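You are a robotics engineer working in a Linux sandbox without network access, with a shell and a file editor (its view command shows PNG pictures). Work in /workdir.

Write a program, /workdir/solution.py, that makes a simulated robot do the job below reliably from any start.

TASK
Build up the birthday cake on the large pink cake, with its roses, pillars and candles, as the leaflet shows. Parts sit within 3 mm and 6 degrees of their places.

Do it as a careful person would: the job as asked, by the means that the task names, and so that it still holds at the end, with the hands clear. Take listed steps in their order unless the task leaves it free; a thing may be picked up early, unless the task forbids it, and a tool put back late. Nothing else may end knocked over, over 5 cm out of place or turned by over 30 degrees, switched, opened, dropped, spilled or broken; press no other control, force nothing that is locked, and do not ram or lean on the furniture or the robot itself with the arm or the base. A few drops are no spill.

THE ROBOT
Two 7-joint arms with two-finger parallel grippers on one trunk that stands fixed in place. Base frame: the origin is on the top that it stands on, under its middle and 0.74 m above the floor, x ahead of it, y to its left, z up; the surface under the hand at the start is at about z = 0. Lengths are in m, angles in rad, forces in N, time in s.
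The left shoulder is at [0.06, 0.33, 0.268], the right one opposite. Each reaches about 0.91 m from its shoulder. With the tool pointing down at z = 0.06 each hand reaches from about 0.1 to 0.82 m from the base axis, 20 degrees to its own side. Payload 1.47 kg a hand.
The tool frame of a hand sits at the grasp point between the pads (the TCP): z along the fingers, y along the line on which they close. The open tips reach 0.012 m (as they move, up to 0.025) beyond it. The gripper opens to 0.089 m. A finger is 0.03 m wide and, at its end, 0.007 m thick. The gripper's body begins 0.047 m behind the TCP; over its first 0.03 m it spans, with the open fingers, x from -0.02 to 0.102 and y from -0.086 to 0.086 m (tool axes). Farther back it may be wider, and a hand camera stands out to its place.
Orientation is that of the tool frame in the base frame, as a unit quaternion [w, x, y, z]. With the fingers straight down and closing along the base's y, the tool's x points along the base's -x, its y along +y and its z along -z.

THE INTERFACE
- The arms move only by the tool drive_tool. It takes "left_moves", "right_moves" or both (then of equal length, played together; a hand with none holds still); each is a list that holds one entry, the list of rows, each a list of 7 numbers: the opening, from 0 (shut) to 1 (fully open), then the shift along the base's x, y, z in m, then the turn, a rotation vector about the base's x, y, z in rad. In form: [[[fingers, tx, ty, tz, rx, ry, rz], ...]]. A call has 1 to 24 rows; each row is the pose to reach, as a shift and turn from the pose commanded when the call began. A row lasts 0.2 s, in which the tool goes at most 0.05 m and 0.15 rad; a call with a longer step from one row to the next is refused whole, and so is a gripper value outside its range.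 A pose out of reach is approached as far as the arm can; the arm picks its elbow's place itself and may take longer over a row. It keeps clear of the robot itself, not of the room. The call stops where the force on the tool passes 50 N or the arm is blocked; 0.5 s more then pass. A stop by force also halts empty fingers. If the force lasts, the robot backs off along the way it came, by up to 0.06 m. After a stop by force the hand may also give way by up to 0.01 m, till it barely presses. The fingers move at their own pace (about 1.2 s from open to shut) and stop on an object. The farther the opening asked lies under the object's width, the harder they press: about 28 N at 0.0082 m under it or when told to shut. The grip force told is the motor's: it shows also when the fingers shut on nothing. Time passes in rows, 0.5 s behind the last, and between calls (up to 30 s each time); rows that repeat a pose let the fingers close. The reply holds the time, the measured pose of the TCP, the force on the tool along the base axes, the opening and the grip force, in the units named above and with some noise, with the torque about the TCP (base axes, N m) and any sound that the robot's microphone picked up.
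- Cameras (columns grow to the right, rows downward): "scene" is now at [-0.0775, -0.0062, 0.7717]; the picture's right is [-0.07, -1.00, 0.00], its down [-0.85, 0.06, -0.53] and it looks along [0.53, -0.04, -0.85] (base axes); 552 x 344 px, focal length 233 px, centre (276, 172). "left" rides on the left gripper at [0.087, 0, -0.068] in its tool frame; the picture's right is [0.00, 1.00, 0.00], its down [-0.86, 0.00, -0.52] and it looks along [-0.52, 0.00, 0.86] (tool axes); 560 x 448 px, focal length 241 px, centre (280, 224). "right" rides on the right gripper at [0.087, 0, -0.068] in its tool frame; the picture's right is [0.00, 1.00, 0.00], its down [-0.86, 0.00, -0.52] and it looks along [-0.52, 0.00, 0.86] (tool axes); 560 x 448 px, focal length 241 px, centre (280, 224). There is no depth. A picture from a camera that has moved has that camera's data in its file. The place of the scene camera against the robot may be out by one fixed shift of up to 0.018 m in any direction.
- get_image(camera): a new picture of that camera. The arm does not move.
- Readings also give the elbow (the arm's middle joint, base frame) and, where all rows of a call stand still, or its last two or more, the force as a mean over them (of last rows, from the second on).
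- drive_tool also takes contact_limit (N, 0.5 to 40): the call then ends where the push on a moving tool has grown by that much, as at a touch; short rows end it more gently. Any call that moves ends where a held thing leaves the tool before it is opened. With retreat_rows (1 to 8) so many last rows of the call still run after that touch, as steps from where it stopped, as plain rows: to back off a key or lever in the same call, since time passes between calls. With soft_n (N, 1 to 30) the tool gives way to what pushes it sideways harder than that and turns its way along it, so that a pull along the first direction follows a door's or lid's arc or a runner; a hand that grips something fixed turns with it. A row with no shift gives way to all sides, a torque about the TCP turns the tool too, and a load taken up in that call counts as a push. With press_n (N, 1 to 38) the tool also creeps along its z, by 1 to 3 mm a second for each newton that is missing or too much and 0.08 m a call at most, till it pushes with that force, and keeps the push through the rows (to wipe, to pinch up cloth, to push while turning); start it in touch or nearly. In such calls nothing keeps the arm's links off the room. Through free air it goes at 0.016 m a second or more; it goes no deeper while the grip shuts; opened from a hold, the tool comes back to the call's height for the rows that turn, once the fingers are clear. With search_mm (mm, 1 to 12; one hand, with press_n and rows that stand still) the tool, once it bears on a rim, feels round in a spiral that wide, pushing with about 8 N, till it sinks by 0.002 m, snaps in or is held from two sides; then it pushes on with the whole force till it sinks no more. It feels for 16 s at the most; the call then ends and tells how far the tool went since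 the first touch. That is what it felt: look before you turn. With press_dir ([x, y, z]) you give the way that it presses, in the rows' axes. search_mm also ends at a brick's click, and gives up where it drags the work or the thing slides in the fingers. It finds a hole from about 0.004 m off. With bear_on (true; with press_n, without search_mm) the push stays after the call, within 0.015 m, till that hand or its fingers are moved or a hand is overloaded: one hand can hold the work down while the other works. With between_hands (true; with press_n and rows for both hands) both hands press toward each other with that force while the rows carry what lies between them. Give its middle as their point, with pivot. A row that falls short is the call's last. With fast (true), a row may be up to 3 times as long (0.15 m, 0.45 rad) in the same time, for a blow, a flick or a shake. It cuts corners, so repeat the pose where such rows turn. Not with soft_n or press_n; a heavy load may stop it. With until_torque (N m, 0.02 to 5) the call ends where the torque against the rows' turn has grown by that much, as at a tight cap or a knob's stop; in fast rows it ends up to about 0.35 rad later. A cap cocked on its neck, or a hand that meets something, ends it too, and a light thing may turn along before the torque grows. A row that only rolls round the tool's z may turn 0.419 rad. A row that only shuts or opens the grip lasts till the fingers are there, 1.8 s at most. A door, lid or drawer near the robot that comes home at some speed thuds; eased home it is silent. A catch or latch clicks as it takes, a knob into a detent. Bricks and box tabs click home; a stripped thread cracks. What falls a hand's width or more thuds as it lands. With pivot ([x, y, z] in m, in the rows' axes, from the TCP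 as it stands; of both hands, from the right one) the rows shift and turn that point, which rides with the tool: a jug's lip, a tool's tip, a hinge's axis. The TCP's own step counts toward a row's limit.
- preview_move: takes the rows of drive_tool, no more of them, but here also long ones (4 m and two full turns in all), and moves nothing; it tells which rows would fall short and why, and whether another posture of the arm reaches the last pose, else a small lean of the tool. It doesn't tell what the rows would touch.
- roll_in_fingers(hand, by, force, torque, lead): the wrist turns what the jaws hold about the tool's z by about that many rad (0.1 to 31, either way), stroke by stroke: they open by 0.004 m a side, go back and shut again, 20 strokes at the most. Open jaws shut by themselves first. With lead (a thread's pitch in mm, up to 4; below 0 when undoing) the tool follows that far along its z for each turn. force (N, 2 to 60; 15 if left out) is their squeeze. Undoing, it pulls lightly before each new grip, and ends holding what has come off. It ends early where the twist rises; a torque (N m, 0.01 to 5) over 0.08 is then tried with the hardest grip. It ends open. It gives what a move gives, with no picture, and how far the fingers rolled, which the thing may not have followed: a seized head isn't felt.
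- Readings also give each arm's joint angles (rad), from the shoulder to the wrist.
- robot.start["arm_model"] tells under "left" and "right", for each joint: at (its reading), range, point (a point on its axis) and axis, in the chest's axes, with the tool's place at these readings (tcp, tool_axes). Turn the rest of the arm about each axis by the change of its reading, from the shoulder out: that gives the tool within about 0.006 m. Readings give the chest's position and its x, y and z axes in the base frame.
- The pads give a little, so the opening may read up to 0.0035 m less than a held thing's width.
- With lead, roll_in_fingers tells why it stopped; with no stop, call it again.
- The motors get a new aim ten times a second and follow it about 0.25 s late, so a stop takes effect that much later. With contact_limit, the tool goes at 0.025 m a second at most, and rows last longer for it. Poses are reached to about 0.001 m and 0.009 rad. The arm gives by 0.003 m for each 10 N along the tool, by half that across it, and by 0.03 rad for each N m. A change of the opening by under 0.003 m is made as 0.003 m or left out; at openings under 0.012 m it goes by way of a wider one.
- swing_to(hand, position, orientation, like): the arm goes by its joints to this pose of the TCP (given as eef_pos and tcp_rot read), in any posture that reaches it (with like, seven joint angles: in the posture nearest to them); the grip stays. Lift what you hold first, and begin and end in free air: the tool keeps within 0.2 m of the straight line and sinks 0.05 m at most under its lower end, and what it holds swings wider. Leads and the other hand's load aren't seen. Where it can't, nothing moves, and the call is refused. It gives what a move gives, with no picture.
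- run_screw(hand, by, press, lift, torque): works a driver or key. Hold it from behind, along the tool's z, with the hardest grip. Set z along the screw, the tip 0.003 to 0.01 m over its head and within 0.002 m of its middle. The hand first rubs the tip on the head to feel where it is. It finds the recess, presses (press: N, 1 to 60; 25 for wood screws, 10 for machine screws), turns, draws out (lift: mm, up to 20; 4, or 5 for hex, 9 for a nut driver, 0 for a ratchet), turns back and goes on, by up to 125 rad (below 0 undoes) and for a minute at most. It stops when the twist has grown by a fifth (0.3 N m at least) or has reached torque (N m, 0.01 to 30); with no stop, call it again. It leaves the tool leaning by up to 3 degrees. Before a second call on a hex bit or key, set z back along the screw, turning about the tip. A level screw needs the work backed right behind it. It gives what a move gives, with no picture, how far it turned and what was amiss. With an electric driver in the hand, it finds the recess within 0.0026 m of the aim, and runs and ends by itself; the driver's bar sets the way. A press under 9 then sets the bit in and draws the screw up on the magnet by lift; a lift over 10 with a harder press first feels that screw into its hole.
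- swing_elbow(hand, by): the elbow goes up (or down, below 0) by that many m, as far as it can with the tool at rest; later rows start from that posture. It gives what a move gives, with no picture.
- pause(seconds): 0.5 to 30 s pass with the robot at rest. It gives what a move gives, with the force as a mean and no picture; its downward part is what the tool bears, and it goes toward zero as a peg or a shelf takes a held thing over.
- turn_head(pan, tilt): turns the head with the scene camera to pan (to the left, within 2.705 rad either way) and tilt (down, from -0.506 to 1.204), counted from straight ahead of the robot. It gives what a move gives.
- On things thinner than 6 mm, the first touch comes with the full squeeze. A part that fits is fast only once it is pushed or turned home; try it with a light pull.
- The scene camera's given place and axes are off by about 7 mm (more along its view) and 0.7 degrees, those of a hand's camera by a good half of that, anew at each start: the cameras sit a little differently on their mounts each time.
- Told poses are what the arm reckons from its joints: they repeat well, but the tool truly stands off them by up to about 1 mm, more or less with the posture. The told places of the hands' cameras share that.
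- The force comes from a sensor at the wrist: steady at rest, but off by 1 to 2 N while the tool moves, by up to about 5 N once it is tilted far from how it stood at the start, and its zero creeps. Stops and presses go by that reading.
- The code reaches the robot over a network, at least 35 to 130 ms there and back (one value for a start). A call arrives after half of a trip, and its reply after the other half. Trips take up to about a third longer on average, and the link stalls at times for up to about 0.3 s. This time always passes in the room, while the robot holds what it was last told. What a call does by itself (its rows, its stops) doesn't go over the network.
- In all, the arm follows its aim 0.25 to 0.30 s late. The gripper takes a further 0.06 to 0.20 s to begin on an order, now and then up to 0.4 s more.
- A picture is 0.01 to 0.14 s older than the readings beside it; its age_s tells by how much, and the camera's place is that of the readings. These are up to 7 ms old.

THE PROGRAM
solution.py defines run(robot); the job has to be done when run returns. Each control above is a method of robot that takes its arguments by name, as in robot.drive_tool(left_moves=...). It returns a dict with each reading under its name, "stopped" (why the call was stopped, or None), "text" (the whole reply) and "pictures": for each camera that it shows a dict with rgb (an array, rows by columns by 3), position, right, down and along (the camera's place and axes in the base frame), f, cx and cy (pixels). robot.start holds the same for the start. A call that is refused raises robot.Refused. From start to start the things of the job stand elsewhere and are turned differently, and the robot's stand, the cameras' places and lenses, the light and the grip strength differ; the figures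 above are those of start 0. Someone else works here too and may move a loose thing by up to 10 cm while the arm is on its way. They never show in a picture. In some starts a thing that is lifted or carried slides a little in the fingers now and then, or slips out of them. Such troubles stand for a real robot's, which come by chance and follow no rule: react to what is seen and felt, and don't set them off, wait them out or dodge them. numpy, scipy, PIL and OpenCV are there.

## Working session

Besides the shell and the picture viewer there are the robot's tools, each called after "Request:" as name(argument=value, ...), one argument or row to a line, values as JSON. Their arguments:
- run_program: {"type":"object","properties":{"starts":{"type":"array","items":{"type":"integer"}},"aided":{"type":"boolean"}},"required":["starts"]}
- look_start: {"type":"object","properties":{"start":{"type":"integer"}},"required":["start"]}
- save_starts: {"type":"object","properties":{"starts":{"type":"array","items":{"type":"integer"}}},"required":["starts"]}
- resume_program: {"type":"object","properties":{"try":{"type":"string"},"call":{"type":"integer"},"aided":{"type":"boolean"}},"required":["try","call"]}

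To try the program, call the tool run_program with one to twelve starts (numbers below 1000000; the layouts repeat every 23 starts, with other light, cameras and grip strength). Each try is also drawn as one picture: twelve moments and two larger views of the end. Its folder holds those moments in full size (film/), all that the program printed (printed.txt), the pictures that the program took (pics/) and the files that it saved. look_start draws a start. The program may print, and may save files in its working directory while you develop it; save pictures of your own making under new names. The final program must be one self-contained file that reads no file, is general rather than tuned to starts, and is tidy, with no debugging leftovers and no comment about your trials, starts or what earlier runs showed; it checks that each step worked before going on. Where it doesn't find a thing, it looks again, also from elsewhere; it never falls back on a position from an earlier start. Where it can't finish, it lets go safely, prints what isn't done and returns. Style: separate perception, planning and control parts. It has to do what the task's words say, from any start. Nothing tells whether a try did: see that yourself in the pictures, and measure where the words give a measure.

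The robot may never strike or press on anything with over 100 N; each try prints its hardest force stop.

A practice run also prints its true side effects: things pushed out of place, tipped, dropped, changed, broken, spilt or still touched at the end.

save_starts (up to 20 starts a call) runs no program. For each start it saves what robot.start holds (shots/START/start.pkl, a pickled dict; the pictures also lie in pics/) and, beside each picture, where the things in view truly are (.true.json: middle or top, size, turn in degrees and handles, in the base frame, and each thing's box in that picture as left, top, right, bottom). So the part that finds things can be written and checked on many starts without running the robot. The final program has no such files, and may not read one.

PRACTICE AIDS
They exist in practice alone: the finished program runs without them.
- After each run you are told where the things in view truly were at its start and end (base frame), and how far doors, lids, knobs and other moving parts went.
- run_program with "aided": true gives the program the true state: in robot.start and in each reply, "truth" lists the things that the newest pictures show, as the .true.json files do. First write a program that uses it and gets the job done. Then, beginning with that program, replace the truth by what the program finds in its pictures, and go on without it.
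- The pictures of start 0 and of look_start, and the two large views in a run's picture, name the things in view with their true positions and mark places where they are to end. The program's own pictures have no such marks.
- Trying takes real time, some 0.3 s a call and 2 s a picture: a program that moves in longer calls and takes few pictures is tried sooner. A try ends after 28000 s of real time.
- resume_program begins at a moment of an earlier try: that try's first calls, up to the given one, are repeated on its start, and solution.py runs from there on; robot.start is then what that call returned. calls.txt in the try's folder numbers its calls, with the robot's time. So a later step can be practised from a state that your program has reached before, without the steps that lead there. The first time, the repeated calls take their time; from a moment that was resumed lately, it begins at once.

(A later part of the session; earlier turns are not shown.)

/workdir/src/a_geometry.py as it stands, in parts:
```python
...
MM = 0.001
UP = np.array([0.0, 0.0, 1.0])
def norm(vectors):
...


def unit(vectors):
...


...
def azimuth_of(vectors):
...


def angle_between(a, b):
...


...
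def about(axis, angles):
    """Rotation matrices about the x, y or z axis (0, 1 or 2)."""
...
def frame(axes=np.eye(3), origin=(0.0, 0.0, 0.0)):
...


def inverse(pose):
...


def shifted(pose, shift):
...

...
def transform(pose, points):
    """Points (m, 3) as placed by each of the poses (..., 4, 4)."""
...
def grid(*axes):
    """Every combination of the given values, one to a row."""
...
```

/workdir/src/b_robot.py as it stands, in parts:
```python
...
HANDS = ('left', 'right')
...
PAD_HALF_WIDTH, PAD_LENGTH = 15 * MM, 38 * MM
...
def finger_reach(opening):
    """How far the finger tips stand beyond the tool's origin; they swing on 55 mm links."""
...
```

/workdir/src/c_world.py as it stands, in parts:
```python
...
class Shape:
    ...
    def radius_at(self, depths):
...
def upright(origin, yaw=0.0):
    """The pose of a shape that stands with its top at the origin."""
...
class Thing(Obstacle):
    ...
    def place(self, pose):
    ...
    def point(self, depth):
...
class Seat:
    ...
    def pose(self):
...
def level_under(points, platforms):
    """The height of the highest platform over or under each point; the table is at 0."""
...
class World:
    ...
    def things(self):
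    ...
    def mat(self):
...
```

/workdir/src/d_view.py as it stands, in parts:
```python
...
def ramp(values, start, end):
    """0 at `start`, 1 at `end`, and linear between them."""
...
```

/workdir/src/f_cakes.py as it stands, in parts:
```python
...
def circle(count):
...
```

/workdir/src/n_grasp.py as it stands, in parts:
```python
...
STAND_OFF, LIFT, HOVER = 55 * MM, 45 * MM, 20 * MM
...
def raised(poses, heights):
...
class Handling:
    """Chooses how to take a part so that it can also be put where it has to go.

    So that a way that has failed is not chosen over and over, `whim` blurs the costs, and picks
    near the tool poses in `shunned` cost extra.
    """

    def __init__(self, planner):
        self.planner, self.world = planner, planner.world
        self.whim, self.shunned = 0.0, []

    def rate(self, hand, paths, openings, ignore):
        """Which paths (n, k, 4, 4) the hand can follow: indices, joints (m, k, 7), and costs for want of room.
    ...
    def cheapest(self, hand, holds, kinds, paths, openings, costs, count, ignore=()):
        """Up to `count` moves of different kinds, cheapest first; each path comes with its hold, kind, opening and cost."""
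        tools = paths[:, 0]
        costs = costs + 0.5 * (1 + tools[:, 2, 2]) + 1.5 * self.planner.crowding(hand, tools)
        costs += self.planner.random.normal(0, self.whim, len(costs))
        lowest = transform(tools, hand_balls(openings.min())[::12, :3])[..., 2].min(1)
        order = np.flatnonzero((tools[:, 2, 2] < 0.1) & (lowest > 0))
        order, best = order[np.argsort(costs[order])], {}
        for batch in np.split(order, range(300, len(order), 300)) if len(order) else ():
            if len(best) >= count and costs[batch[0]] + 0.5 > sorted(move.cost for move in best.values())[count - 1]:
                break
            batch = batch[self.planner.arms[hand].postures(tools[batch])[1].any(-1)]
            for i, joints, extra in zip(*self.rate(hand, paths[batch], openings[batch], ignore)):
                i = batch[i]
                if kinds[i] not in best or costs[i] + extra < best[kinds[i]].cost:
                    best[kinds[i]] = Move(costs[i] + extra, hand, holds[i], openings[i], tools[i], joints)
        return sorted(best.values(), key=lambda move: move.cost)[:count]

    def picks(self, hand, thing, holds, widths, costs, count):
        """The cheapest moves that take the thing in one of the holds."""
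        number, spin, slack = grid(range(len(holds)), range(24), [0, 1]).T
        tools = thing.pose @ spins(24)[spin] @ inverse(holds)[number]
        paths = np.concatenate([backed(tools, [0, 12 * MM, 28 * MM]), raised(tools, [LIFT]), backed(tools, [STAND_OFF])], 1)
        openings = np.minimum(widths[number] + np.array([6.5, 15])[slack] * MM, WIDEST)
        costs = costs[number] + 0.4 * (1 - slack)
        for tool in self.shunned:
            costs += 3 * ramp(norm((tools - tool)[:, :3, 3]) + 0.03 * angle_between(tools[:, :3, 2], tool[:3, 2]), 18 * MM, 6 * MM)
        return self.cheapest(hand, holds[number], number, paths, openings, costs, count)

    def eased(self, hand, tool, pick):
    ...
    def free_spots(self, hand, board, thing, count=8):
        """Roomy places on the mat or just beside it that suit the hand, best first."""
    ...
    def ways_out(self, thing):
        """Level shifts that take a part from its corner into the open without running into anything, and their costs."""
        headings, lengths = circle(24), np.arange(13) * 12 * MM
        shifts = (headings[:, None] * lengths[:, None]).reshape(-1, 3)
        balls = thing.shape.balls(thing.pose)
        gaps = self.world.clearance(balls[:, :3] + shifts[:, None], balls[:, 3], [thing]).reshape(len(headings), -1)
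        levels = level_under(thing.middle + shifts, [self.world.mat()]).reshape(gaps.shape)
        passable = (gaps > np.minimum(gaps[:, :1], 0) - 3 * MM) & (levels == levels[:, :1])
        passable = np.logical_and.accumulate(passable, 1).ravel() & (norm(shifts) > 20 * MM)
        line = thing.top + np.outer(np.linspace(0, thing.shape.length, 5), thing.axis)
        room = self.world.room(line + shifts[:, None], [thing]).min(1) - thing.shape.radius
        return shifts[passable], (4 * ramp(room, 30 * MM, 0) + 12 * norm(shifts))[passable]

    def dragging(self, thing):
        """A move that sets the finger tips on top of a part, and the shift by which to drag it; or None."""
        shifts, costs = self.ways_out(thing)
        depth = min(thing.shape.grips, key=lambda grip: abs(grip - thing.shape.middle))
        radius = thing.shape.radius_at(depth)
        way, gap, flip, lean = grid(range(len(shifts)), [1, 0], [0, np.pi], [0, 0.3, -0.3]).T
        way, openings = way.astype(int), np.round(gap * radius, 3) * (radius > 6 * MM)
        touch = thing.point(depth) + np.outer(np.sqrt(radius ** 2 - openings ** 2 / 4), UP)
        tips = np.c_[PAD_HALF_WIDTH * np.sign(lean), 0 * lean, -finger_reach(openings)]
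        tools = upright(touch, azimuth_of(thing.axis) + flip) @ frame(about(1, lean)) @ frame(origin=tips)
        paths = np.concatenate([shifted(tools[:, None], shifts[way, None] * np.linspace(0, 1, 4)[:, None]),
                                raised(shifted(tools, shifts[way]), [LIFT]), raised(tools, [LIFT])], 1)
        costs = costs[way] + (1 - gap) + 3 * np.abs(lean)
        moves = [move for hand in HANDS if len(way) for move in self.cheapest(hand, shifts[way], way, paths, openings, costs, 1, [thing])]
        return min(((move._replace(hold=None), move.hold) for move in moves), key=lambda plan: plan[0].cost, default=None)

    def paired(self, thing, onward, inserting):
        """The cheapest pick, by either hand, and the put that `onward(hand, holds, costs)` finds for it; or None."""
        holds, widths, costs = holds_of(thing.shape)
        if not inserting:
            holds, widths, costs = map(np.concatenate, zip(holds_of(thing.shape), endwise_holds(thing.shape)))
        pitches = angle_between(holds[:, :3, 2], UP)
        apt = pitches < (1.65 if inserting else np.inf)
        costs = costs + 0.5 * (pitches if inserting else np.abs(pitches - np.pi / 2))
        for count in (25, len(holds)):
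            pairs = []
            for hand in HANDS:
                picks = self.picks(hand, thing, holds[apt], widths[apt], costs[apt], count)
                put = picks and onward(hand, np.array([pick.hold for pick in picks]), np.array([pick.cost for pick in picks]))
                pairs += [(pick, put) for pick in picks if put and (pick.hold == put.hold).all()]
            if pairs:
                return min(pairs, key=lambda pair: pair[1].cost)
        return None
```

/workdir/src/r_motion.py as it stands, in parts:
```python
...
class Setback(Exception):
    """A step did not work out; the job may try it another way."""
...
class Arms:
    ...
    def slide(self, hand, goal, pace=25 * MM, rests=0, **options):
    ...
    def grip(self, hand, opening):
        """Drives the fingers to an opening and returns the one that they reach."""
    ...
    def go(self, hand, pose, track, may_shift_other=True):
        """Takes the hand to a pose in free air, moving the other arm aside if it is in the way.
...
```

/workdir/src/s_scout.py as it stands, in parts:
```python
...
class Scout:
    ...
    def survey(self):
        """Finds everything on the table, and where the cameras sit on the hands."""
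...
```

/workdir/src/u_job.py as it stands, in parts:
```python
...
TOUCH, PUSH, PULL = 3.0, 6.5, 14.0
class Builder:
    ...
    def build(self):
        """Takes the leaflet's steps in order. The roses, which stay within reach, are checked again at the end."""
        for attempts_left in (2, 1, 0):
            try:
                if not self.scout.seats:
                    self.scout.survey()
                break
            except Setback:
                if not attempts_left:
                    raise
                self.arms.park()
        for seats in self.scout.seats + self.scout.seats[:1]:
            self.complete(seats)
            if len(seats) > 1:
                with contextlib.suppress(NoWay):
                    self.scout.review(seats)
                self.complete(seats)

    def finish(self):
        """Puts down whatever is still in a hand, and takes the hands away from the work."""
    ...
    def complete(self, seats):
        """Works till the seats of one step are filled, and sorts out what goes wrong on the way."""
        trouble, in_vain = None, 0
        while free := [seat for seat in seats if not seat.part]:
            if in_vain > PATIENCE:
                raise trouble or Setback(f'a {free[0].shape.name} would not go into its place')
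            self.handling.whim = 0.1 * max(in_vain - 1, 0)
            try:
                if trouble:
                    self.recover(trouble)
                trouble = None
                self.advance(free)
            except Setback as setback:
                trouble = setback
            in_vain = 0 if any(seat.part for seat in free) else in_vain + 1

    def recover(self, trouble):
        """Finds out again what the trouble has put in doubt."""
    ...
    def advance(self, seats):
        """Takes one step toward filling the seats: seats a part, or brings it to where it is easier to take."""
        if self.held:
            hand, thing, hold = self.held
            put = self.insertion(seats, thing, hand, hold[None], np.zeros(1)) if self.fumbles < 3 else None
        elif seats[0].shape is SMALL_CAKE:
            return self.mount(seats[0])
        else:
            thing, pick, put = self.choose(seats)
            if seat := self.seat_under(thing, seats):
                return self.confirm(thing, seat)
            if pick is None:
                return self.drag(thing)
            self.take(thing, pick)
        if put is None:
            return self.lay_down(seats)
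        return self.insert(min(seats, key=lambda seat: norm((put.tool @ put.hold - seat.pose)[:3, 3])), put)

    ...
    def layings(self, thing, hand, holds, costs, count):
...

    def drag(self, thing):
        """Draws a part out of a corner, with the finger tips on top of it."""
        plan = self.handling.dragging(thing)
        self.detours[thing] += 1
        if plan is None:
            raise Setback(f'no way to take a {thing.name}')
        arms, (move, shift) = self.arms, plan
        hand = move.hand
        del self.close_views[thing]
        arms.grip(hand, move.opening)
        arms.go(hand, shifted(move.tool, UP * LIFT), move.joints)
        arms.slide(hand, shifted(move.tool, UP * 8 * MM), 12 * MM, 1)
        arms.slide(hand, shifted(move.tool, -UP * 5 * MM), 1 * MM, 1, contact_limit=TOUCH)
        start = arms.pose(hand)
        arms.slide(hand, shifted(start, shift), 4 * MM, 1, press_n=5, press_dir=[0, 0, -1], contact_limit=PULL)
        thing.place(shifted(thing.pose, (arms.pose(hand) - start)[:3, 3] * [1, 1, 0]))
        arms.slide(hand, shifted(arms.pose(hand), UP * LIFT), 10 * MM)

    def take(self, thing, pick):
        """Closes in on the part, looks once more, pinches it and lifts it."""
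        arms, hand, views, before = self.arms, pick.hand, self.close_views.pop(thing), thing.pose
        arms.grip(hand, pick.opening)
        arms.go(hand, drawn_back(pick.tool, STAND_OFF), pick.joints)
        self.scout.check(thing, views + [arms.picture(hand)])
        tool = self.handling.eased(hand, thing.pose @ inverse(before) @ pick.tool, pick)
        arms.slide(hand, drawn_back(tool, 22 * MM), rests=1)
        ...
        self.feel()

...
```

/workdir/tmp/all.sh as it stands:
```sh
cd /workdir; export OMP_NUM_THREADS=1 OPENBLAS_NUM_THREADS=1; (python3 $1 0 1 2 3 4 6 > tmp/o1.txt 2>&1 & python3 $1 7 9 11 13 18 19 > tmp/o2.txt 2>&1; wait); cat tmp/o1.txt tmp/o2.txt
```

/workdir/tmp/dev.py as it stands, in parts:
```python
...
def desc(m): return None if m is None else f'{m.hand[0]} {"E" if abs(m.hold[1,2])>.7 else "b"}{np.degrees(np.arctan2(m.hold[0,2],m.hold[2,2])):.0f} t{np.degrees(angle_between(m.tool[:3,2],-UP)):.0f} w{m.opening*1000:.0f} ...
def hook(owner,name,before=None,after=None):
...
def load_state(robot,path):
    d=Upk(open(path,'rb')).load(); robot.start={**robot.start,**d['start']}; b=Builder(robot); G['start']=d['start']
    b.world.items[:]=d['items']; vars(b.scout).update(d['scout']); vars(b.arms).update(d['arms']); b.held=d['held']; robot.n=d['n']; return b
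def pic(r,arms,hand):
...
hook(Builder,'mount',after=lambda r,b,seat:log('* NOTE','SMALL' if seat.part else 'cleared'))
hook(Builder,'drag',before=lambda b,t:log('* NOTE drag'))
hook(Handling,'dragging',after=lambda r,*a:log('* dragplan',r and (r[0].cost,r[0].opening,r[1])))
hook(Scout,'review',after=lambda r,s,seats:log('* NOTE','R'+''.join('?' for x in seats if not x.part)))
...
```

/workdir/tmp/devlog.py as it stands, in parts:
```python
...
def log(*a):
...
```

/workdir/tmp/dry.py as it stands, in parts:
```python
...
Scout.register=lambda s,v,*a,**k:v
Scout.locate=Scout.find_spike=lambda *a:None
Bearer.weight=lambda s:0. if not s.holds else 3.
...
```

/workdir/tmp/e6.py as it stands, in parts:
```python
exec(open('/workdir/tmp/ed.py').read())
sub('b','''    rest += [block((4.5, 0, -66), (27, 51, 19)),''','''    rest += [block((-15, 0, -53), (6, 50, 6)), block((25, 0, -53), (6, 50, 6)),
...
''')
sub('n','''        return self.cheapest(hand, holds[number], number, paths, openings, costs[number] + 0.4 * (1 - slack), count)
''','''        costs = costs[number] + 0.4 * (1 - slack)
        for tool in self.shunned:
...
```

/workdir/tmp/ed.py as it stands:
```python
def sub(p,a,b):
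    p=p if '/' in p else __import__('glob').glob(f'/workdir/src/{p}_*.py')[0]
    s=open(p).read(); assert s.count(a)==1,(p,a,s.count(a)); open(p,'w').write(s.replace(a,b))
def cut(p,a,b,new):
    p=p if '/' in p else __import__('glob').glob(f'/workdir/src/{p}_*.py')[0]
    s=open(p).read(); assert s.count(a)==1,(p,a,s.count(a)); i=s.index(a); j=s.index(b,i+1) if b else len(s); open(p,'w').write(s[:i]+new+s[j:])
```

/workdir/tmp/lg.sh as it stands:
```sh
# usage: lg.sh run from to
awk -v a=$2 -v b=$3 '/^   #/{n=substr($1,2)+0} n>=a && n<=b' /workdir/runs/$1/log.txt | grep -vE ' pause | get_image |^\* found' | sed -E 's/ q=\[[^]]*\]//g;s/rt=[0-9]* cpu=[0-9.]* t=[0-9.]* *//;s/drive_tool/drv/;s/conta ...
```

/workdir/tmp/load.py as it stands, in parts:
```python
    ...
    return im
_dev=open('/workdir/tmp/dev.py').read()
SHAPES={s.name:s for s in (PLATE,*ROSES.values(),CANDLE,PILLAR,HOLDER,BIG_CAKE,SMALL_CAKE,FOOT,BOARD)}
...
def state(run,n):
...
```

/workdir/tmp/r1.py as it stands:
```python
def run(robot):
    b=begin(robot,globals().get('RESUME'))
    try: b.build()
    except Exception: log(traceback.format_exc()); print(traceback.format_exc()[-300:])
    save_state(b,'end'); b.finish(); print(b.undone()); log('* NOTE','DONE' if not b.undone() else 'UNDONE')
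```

View /workdir/tmp/m.png

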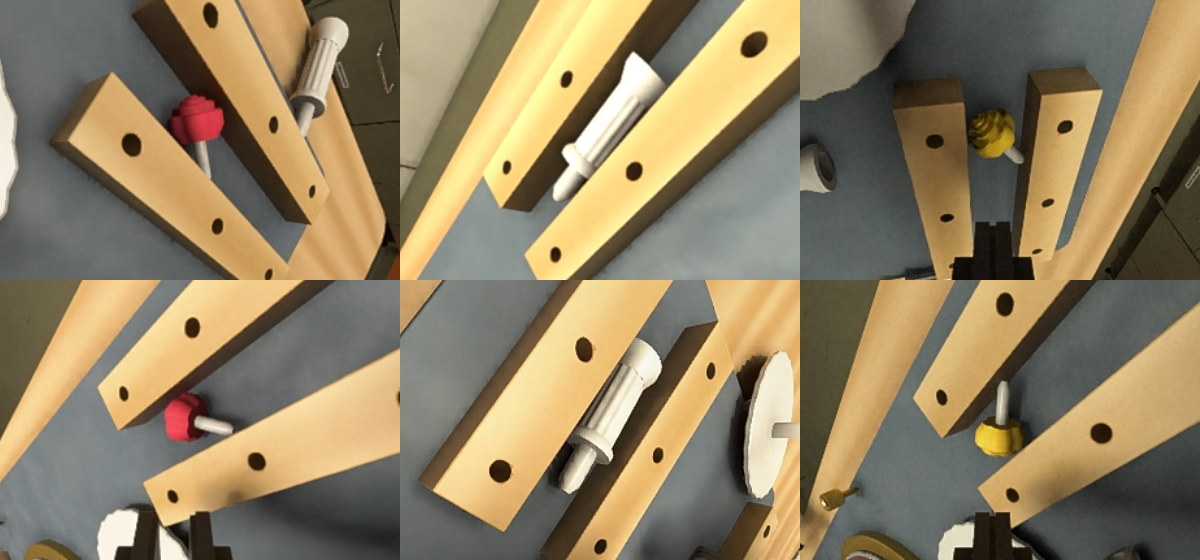

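```bash
cd /workdir; cat > tmp/e7.py <<'E'
exec(open('/workdir/tmp/ed.py').read())
sub('n','''        costs = costs[number] + 0.4 * (1 - slack)
        for tool in self.shunned:
            costs += 3 * ramp(norm((tools - tool)[:, :3, 3]) + 0.03 * angle_between(tools[:, :3, 2], tool[:3, 2]), 18 * MM, 6 * MM)
        return self.cheapest(hand, holds[number], number, paths, openings, costs, count)
''','''        return self.cheapest(hand, holds[number], number, paths, openings, costs[number] + 0.4 * (1 - slack), count)
''')
sub('n','''        costs += self.planner.random.normal(0, self.whim, len(costs))
''','''        costs += self.planner.random.normal(0, self.whim, len(costs))
        for tool in self.shunned:
            unlike = norm((tools - tool)[:, :3, 3]) + 0.03 * angle_between(tools[:, :3, 2], tool[:3, 2])
            costs += 3 * ramp(unlike, 18 * MM, 6 * MM)
''')
sub('n','and picks\n','and moves\n')
sub('n','headings, lengths = circle(24), np.arange(13) * 12 * MM','headings, lengths = circle(24) @ self.world.mat().axes.T, np.arange(19) * 12 * MM')
cut('n','    def dragging(self','    def paired(self','''    def tips_behind(self, thing, shifts):
        """Ways to set shut fingers behind a part, to push it along the shifts: the shift's number, tool, opening and cost."""
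        floor = level_under(thing.middle, [self.world.mat()])
        heights = np.arange(floor + 3 * MM, max(thing.middle[2] + 0.3 * thing.shape.radius, floor + 4 * MM), 5 * MM)[:3]
        way, turn, height, aside = grid(range(len(shifts)), np.arange(4) * np.pi / 2, heights, np.array([0, 3, -3]) * MM).T
        ahead, balls = unit(shifts[way.astype(int)]), thing.shape.balls(thing.pose)
        rear = (ahead @ (thing.middle - balls[:, :3]).T + balls[:, 3]).max(1) + PAD_HALF_WIDTH + 3 * MM
        tips = thing.middle * [1, 1, 0] - ahead * rear[:, None] + np.cross(UP, ahead) * aside[:, None]
        tools = upright(tips + np.outer(height + finger_reach(0), UP), azimuth_of(ahead) + turn)
        return way.astype(int), tools, 0 * way, 60 * (height - floor) + 100 * np.abs(aside) + np.abs(np.cos(turn))

    def tips_on_top(self, thing, shifts):
        """The same for finger tips that are set on top of a part, to drag it."""
        depth = min(thing.shape.grips, key=lambda grip: abs(grip - thing.shape.middle))
        radius = thing.shape.radius_at(depth)
        way, gap, flip, lean = grid(range(len(shifts)), [1, 0], [0, np.pi], [0, 0.3, -0.3]).T
        openings = np.round(gap * radius, 3) * (radius > 6 * MM)
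        touch = thing.point(depth) + np.outer(np.sqrt(radius ** 2 - openings ** 2 / 4), UP)
        tips = np.c_[PAD_HALF_WIDTH * np.sign(lean), 0 * lean, -finger_reach(openings)]
        tools = upright(touch, azimuth_of(thing.axis) + flip) @ frame(about(1, lean)) @ frame(origin=tips)
        return way.astype(int), tools, openings, 5 - gap + 3 * np.abs(lean)

    def shoving(self, thing, on_top):
        """A move that pushes or drags a part out of a corner, or None. Its hold tells where the part is to end."""
        shifts, costs = self.ways_out(thing)
        if not len(shifts):
            return None
        way, tools, openings, extra = (self.tips_on_top if on_top else self.tips_behind)(thing, shifts)
        paths = np.concatenate([shifted(tools[:, None], shifts[way, None] * np.linspace(0, 1, 7)[:, None]),
                                raised(shifted(tools, shifts[way]), [LIFT]), raised(tools, [LIFT])], 1)
        holds = inverse(tools) @ shifted(thing.pose, shifts[way])
        moves = [move for hand in HANDS for move in self.cheapest(hand, holds, way, paths, openings, costs[way] + extra, 1, [thing])]
        return min(moves, key=lambda move: move.cost, default=None)

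''')
cut('u','    def drag(self','    def take(self','''    def shove(self, thing):
        """Gets a part out of a corner: pushes it from behind if there is room for that, else drags it by its top."""
        self.detours[thing] += 1
        plans = {on_top: move for on_top in (False, True) if (move := self.handling.shoving(thing, on_top))}
        if not plans:
            raise Setback(f'no way to take a {thing.name}')
        on_top, move = min(plans.items(), key=lambda plan: plan[1].cost)
        arms, hand, shift = self.arms, move.hand, (move.tool @ move.hold - thing.pose)[:3, 3]
        self.handling.shunned.append(move.tool)
        del self.close_views[thing]
        arms.grip(hand, move.opening)
        arms.go(hand, shifted(move.tool, UP * LIFT), move.joints)
        arms.slide(hand, shifted(move.tool, UP * (8 if on_top else 22) * MM), 12 * MM, 1)
        touched = arms.slide(hand, shifted(move.tool, -UP * 5 * MM * on_top), 1.5 * MM, 1, contact_limit=TOUCH)
        start = arms.pose(hand)
        if on_top:
            arms.slide(hand, shifted(start, shift), 4 * MM, 1, press_n=5, press_dir=[0, 0, -1], contact_limit=PULL)
        elif not touched:
            arms.slide(hand, shifted(move.tool, shift), 4 * MM, 1, contact_limit=PUSH)
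        thing.place(shifted(thing.pose, (arms.pose(hand) - start)[:3, 3] * [1, 1, 0]))
        arms.slide(hand, shifted(arms.pose(hand), UP * LIFT), 10 * MM)

''')
s=open('/workdir/src/u_job.py').read().replace('self.drag(thing)','self.shove(thing)'); open('/workdir/src/u_job.py','w').write(s)
s=open('/workdir/tmp/dev.py').read().replace("hook(Builder,'drag',","hook(Builder,'shove',").replace("hook(Handling,'dragging',after=lambda r,*a:log('* dragplan',r and (r[0].cost,r[0].opening,r[1])))","hook(Handling,'shoving',after=lambda r,h,t,top:log('* shoveplan',top,r and (round(r.cost,1),r.hand,r.tool[:3,3],(r.tool@r.hold-t.pose)[:2,3])))"); open('/workdir/tmp/dev.py','w').write(s)
E
python3 tmp/e7.py; cat > tmp/t55.py <<'E'
exec(open('/workdir/tmp/load.py').read())
for run,n,p in (('020_start2',292,(0.584,-0.148,0.021)),('020_start9',376,(0.75,-0.207,0.022)),('020_start16',233,(0.719,-0.169,0.021)),('020_start18',439,(0.57,-0.335,0.021)),('020_start12',355,(0.559,-0.409,0.012))):
    d,w,P,H=state(run,n); t=min(w.things(),key=lambda t:norm(t.middle-p)); b=d['scout']['board']
    print(run,t.name,np.round(transform(inverse(b),t.middle[None])[0],3),np.round(t.axis@b[:3,:3],2))
    t0=time.time(); r=H.paired(t,lambda h,ho,c:next(iter(H.layings(h,t,ho,c,H.free_spots(h,b,t),1)),None),False); print('  pick',r and desc(r[0]),round(time.time()-t0,1))
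    for top in (False,True):
        t0=time.time(); r=H.shoving(t,top); print('  ',top,r and (round(r.cost,1),r.hand,r.tool[:3,3],np.round(r.tool[:3,0]@b[:3,:3],1),(r.tool@r.hold-t.pose)[:3,3]@b[:3,:3]),round(time.time()-t0,1))
E
OMP_NUM_THREADS=1 python3 tmp/t55.py
```

```text
020_start2 red rose [-0.313  0.083  0.001] [-0.55 -0.2   0.81]
  pick None 3.3
   False (np.float64(5.6), 'right', array([ 0.5835, -0.2017,  0.0473]), array([ 1., -0.,  0.]), array([ 0.192, -0.   ,  0.   ])) 0.3
   True (np.float64(6.4), 'right', array([ 0.588 , -0.1659,  0.0668]), array([0.9, 0.3, 0. ]), array([ 0.192, -0.   ,  0.   ])) 0.4
020_start9 pillar [-0.335  0.081  0.008] [ 0.98 -0.15  0.09]
  pick None 2.7
   False (np.float64(7.6), 'right', array([ 0.7106, -0.1631,  0.0473]), array([-1.,  0.,  0.]), array([-0.024,  0.   ,  0.   ])) 0.1
   True (np.float64(8.3), 'right', array([ 0.768 , -0.2176,  0.0604]), array([-0.9,  0.1, -0.3]), array([ 0.156,  0.   , -0.   ])) 0.2
020_start16 yellow rose [-0.299  0.076  0.002] [-0.51 -0.38  0.77]
  pick None 1.9
   False (np.float64(7.7), 'right', array([ 0.7556, -0.2109,  0.0473]), array([-1., -0.,  0.]), array([ 0.168,  0.   , -0.   ])) 0.4
   True (np.float64(8.0), 'right', array([ 0.7292, -0.1882,  0.0658]), array([-0.8, -0.6, -0. ]), array([ 0.18, -0.  , -0.  ])) 0.3
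020_start18 pillar [-0.287 -0.141  0.009] [-0.97  0.25  0.  ]
  pick None 4.5
   False (np.float64(3.7), 'right', array([ 0.6116, -0.3839,  0.0423]), array([-0.,  1.,  0.]), array([0.192, 0.   , 0.   ])) 0.2
   True (np.float64(7.6), 'right', array([ 0.5565, -0.3288,  0.0586]), array([-0.9,  0.2,  0.3]), array([0.192, 0.   , 0.   ])) 0.4
020_start12 pillar [-0.351 -0.189  0.02 ] [ 1.   -0.05 -0.  ]
  pick r E0 t15 w87 c2.2 1.2
   False (np.float64(5.5), 'right', array([ 0.6128, -0.4416,  0.0323]), array([0.3, 1. , 0. ]), array([ 0.0232, -0.0062,  0.    ])) 0.3
   True None 0.1
```

```bash
cd /workdir; cat > tmp/e8.py <<'E'
exec(open('/workdir/tmp/ed.py').read())
cut('n','''        way, turn, height, aside = grid(''','    def tips_on_top','''        way, turn, lean, height, aside = grid(range(len(shifts)), np.arange(4) * np.pi / 2, [0, 0.35, -0.35],
                                              heights, np.array([0, 3, -3]) * MM).T
        ahead, balls = unit(shifts[way.astype(int)]), thing.shape.balls(thing.pose)
        rear = (ahead @ (thing.middle - balls[:, :3]).T + balls[:, 3]).max(1) + PAD_HALF_WIDTH * (1.2 + np.abs(lean))
        tips = thing.middle * [1, 1, 0] - ahead * rear[:, None] + np.cross(UP, ahead) * aside[:, None]
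        tips[:, 2] = height + PAD_HALF_WIDTH * np.abs(np.sin(lean))
        tools = upright(tips, azimuth_of(ahead) + turn) @ frame(about(1, lean)) @ frame(origin=-UP * finger_reach(0))
        costs = 60 * (height - floor) + 100 * np.abs(aside) + np.abs(np.cos(turn)) + 2 * np.abs(lean)
        return way.astype(int), tools, 0 * way, costs

''')
cut('n','''        passable = np.logical_and.accumulate''','    def tips_behind','''        line = thing.top + np.outer(np.linspace(0, thing.shape.length, 5), thing.axis)
        room = self.world.room(line + shifts[:, None], [thing]).min(1) - thing.shape.radius
        useful = np.logical_and.accumulate(passable, 1).ravel() & (room > max(room[0], 0) + 5 * MM)
        return shifts[useful], (4 * ramp(room, 30 * MM, 0) + 12 * norm(shifts))[useful]

''')
E
python3 tmp/e8.py; OMP_NUM_THREADS=1 python3 tmp/t55.py | grep -v pick | sed 's/np.float64//; s/array//g'; bash tmp/lg.sh 020_start2 0 296 200 | grep -E 'red rose|^\*   ->' | tail -8;  bash tmp/lg.sh 020_start16 0 236 200 | grep -E 'inspect|^\*   ->' | head -8
```

```text
020_start2 red rose [-0.313  0.083  0.001] [-0.55 -0.2   0.81]
   False ((5.6), 'right', ([ 0.5835, -0.2017,  0.0473]), ([ 1., -0.,  0.]), ([ 0.192, -0.   ,  0.   ])) 0.3
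   True ((6.4), 'right', ([ 0.588 , -0.1659,  0.0668]), ([0.9, 0.3, 0. ]), ([ 0.192, -0.   ,  0.   ])) 0.2
020_start9 pillar [-0.335  0.081  0.008] [ 0.98 -0.15  0.09]
   False ((5.2), 'right', ([ 0.7944, -0.2464,  0.0509]), ([-0.9, -0. , -0.3]), ([ 0.156, -0.   , -0.   ])) 0.1
   True ((8.3), 'right', ([ 0.768 , -0.2176,  0.0604]), ([-0.9,  0.1, -0.3]), ([ 0.156,  0.   , -0.   ])) 0.1
020_start16 yellow rose [-0.299  0.076  0.002] [-0.51 -0.38  0.77]
   False ((7.0), 'right', ([ 0.7535, -0.2087,  0.0509]), ([-0.9,  0. , -0.3]), ([ 0.18, -0.  , -0.  ])) 0.2
   True ((8.0), 'right', ([ 0.7292, -0.1882,  0.0658]), ([-0.8, -0.6, -0. ]), ([ 0.18, -0.  , -0.  ])) 0.1
020_start18 pillar [-0.287 -0.141  0.009] [-0.97  0.25  0.  ]
   False ((3.7), 'right', ([ 0.6116, -0.3839,  0.0423]), ([-0.,  1.,  0.]), ([0.192, 0.   , 0.   ])) 0.3
   True ((7.6), 'right', ([ 0.5565, -0.3288,  0.0586]), ([-0.9,  0.2,  0.3]), ([0.192, 0.   , 0.   ])) 0.1
020_start12 pillar [-0.351 -0.189  0.02 ] [ 1.   -0.05 -0.  ]
   False ((6.2), 'right', ([ 0.6161, -0.4486,  0.0409]), ([-0. ,  0.9,  0.3]), ([ 0.084, -0.   ,  0.   ])) 1.1
   True None 0.1
* plan red rose l b90 t0 w37 c1.0 > None
== STATE 178 red rose 4 t=321.3 rt=891
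* inspect red rose at [0.612 0.046 0.022] err [ 0.1 -0.3 0.8] tilt 90/90
* plan red rose l b-90 t0 w37 c1.6 > l b-90 t90 w31 c4.8
* SEATED red rose at [0.424 0.09 0.085] err [ 0.3 -0.1 -0.7] tilt 0/0
* inspect red rose at [ 0.591 -0.17 0.026] err [ 167.3 -259.6 -60.4] tilt 36/0
== STATE 292 red rose 1 t=499.7 rt=1214
* plan red rose None > None
* inspect yellow rose at [ 0.731 -0.197 0.033] err [ -2. -11.5 9.2] tilt 90/44
* inspect red rose at [ 0.696 -0.088 0.029] err [ 0.5 0.5 -0. ] tilt 0/0
* inspect red rose at [ 0.658 -0.108 0.029] err [ 0.3 0.6 -0. ] tilt 0/0
* inspect red rose at [ 0.81 -0.159 0.019] err [ 273.7 -147. -67. ] tilt 0/0
* inspect yellow rose at [ 0.634 -0.42 0.019] err [ 0.9 -0.4 -0.3] tilt 0/0
* inspect yellow rose at [ 0.671 -0.33 0.029] err [ 1.3 0.6 -0.4] tilt 0/0
```

```bash
cd /workdir; cat > tmp/e9.py <<'E'
exec(open('/workdir/tmp/ed.py').read())
sub('u','''                if not self.scout.seats:
                    self.scout.survey()
''','''                self.scout.survey()
''')
sub('z','''    except Setback as setback:
        print(f'Stopped: {setback}.')
    finally:
        builder.finish()
''','''    except Exception as error:
        print(f'Stopped: {error}.')
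    builder.finish()
''')
s=open('/workdir/tmp/dev.py').read().replace("robot.n=d['n']; return b","robot.n=d['n']; b.scout.survey=lambda:None; return b"); open('/workdir/tmp/dev.py','w').write(s)
E
python3 tmp/e9.py; grep -h 'MOVED' runs/01[89]_*/log.txt runs/020_*/log.txt | grep -vE 'separator plate .* \[[^]]* 0\.1[0-9]* *\]|small white cake .*\] \[[^]]* 0\.1[0-9]* *\]' | cut -c1-110 | head -20; bash tmp/build.sh tmp/devlog.py tmp/dev.py tmp/r1.py; (time bash tmp/all.sh tmp/dry.py) 2>&1 | tail -18 | cut -c1-170
```

```text
* MOVED separator plate [0.498 0.16  0.172] [0.292 0.548 0.02 ] 0 None
* MOVED cake leaflet [ 0.172 -0.032  0.133] [ 0.189 -0.002  0.133] 0 None
* MOVED separator plate [0.497 0.162 0.176] [0.291 0.548 0.02 ] 0 None
* MOVED separator plate [0.498 0.161 0.177] [0.289 0.488 0.02 ] 0 None
* MOVED separator plate [ 0.617 -0.173  0.03 ] [ 0.48  -0.08   0.291] 0 None
* MOVED separator plate [ 0.598 -0.166  0.03 ] [ 0.48  -0.079  0.29 ] 0 None
* MOVED separator plate [ 0.598 -0.166  0.03 ] [ 0.48  -0.08   0.291] 0 None
* MOVED separator plate [ 0.602 -0.165  0.03 ] [ 0.48  -0.082  0.291] 0 None
* MOVED separator plate [ 0.598 -0.166  0.03 ] [ 0.48  -0.081  0.29 ] 0 None
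* MOVED separator plate [ 0.491 -0.029  0.03 ] [0.481 0.08  0.291] 0 None
* MOVED separator plate [ 0.51  -0.041  0.03 ] [0.481 0.081 0.29 ] 0 None
* MOVED separator plate [ 0.505 -0.04   0.03 ] [0.48  0.08  0.291] 0 None
* MOVED separator plate [ 0.6   -0.176  0.03 ] [ 0.48  -0.081  0.291] 0 None
* MOVED separator plate [ 0.598 -0.166  0.03 ] [ 0.48  -0.08   0.291] 0 None
* MOVED separator plate [ 0.727 -0.377  0.025] [ 0.481 -0.081  0.29 ] 1 None
2888 solution.py
Traceback (most recent call last):
  File "/workdir/tmp/dry.py", line 49, in <module>
    _dr=Builder.drag
        ^^^^^^^^^^^^
AttributeError: type object 'Builder' has no attribute 'drag'
Traceback (most recent call last):
  File "/workdir/tmp/dry.py", line 49, in <module>
    _dr=Builder.drag
        ^^^^^^^^^^^^
AttributeError: type object 'Builder' has no attribute 'drag'

real	0m0.515s
user	0m0.922s
sys	0m0.072s
```

```bash
cd /workdir; sed -i 's/Builder\.drag/Builder.shove/g' tmp/dry.py; sed -n 44,56p tmp/dry.py | cut -c1-200; grep -n 'find_spike\|dragging' tmp/dry.py tmp/fake.py | cut -c1-160; sed -i 's/find_spike/check_spike/g' tmp/dry.py; (time bash tmp/all.sh tmp/dry.py) 2>&1 | tail -18 | cut -c1-170
```

```text
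def desc(m): return f'{m.hand[0]} {"E" if abs(m.hold[1,2])>.7 else "b"}{np.degrees(np.arctan2(m.hold[0,2],m.hold[2,2])):.0f} t{np.degrees(angle_between(m.tool[:3,2],-UP)):.0f} c{m.cost:.1f}'
_ld=Builder.lay_down
def lay_down(b,seats):
    t=b.held[1]; _ld(b,seats); t.place(frame(axes_along(t.axis*[1,1,0],UP),t.top*[1,1,0]+UP*(level_under(t.top,b.world.platforms(t.top,0)[:1])+t.shape.radius))); b.arms.robot.notes.append('LAY')
Builder.lay_down=lay_down
_dr=Builder.shove
def drag(b,t): b.arms.robot.notes.append('DRAG'); _dr(b,t)
Builder.shove=drag
_pc=plan_cradle
def plan_cradle(*a):
    r=_pc(*a); G['b'].arms.robot.notes.append(str(r and [(round(m.cost,1),m.opening) for m in r.moves]).replace('np.float64','')); return r
_rt=Planner.route
def route(s,hand,a,b,body,rival):
tmp/dry.py:32:Scout.locate=Scout.find_spike=lambda *a:None
0 cpu 43s t=978 n=439 plaNone:feet2 [ 0.48 -0.08  0.31] el[-0.03, -0.03] d[0.18, 0.18] q6 1.1 | smaNone:[((3.4), (0.08600000000000001)), ((2.1), (0.07200000000000001))]
1 cpu 43s t=1040 n=466 red2:LAY | plaNone:feet2 [ 0.48 -0.08  0.31] el[-0.03, -0.03] d[0.18, 0.18] q6 1.1 | smaNone:[((3.3), (0.08600000000000001)), ((2.0), (0.0860000000
2 cpu 97s t=1036 n=468 red4:DRAG | pil7:LAY | pil8:LAY | plaNone:feet2 [0.48 0.08 0.31] el[-0.03, -0.03] d[0.18, 0.18] q6 0.8 | smaNone:[((1.6), (0.08600000000000001)), (
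3 cpu 40s t=980 n=444 plaNone:feet2 [ 0.48 -0.08  0.31] el[-0.03, -0.03] d[0.18, 0.18] q6 1.1 | smaNone:[((3.2), (0.07200000000000001)), ((1.8), (0.08600000000000001))]
4 cpu 59s t=1087 n=494 yel5:ik?,LAY,LAY | pil8:LAY | plaNone:feet2 [0.48 0.08 0.31] el[-0.03, -0.03] d[0.18, 0.18] q6 1.0 | smaNone:[((1.6), (0.08600000000000001)), ((3.5
6 cpu 48s t=1069 n=488 red0:LAY,ik? | pil9:noroute[r [ 0.2 -0.4 -0.   2.2  0.   1.4  1. ]>[-0.1  0.3  0.   2.1  0.5  0.7  1.3] ends[0.027 0.006]] | plaNone:feet2 [0.48 0.
7 cpu 53s t=1048 n=473 plaNone:feet2 [ 0.48 -0.08  0.31] el[-0.03, -0.03] d[0.18, 0.18] q6 1.1 | smaNone:[((3.2), (0.08600000000000001)), ((2.0), (0.08600000000000001))],
9 cpu 40s t=1021 n=460 pil9:DRAG | plaNone:feet2 [ 0.48 -0.08  0.31] el[-0.03, -0.03] d[0.18, 0.18] q6 1.1 | smaNone:[((3.3), (0.07200000000000001)), ((2.2), (0.086000000
11 cpu 44s t=990 n=450 pil6:LAY | plaNone:feet2 [0.48 0.08 0.31] el[-0.03, -0.03] d[0.18, 0.18] q6 0.8 | smaNone:[((1.6), (0.08600000000000001)), ((1.8), (0.0720000000000
13 cpu 53s t=1097 n=496 yel3:LAY | yel5:LAY | pil7:LAY | plaNone:feet2 [ 0.48 -0.08  0.31] el[-0.03, -0.03] d[0.18, 0.18] q6 1.1 | smaNone:[((4.0), (0.055)), ((2.7), (0.0
18 cpu 81s t=1110 n=493 yel3:LAY | pil6:LAY | pil8:DRAG | plaNone:feet2 [ 0.48 -0.08  0.31] el[-0.03, -0.03] d[0.18, 0.18] q6 1.1 | smaNone:[((3.4), (0.07200000000000001)
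19 cpu 42s t=966 n=438 plaNone:feet2 [0.48 0.08 0.31] el[-0.03, -0.03] d[0.18, 0.18] q6 0.8 | smaNone:[((1.6), (0.08600000000000001)), ((4.5), (0.055))]

real	5m32.210s
user	9m57.589s
sys	0m38.947s
```

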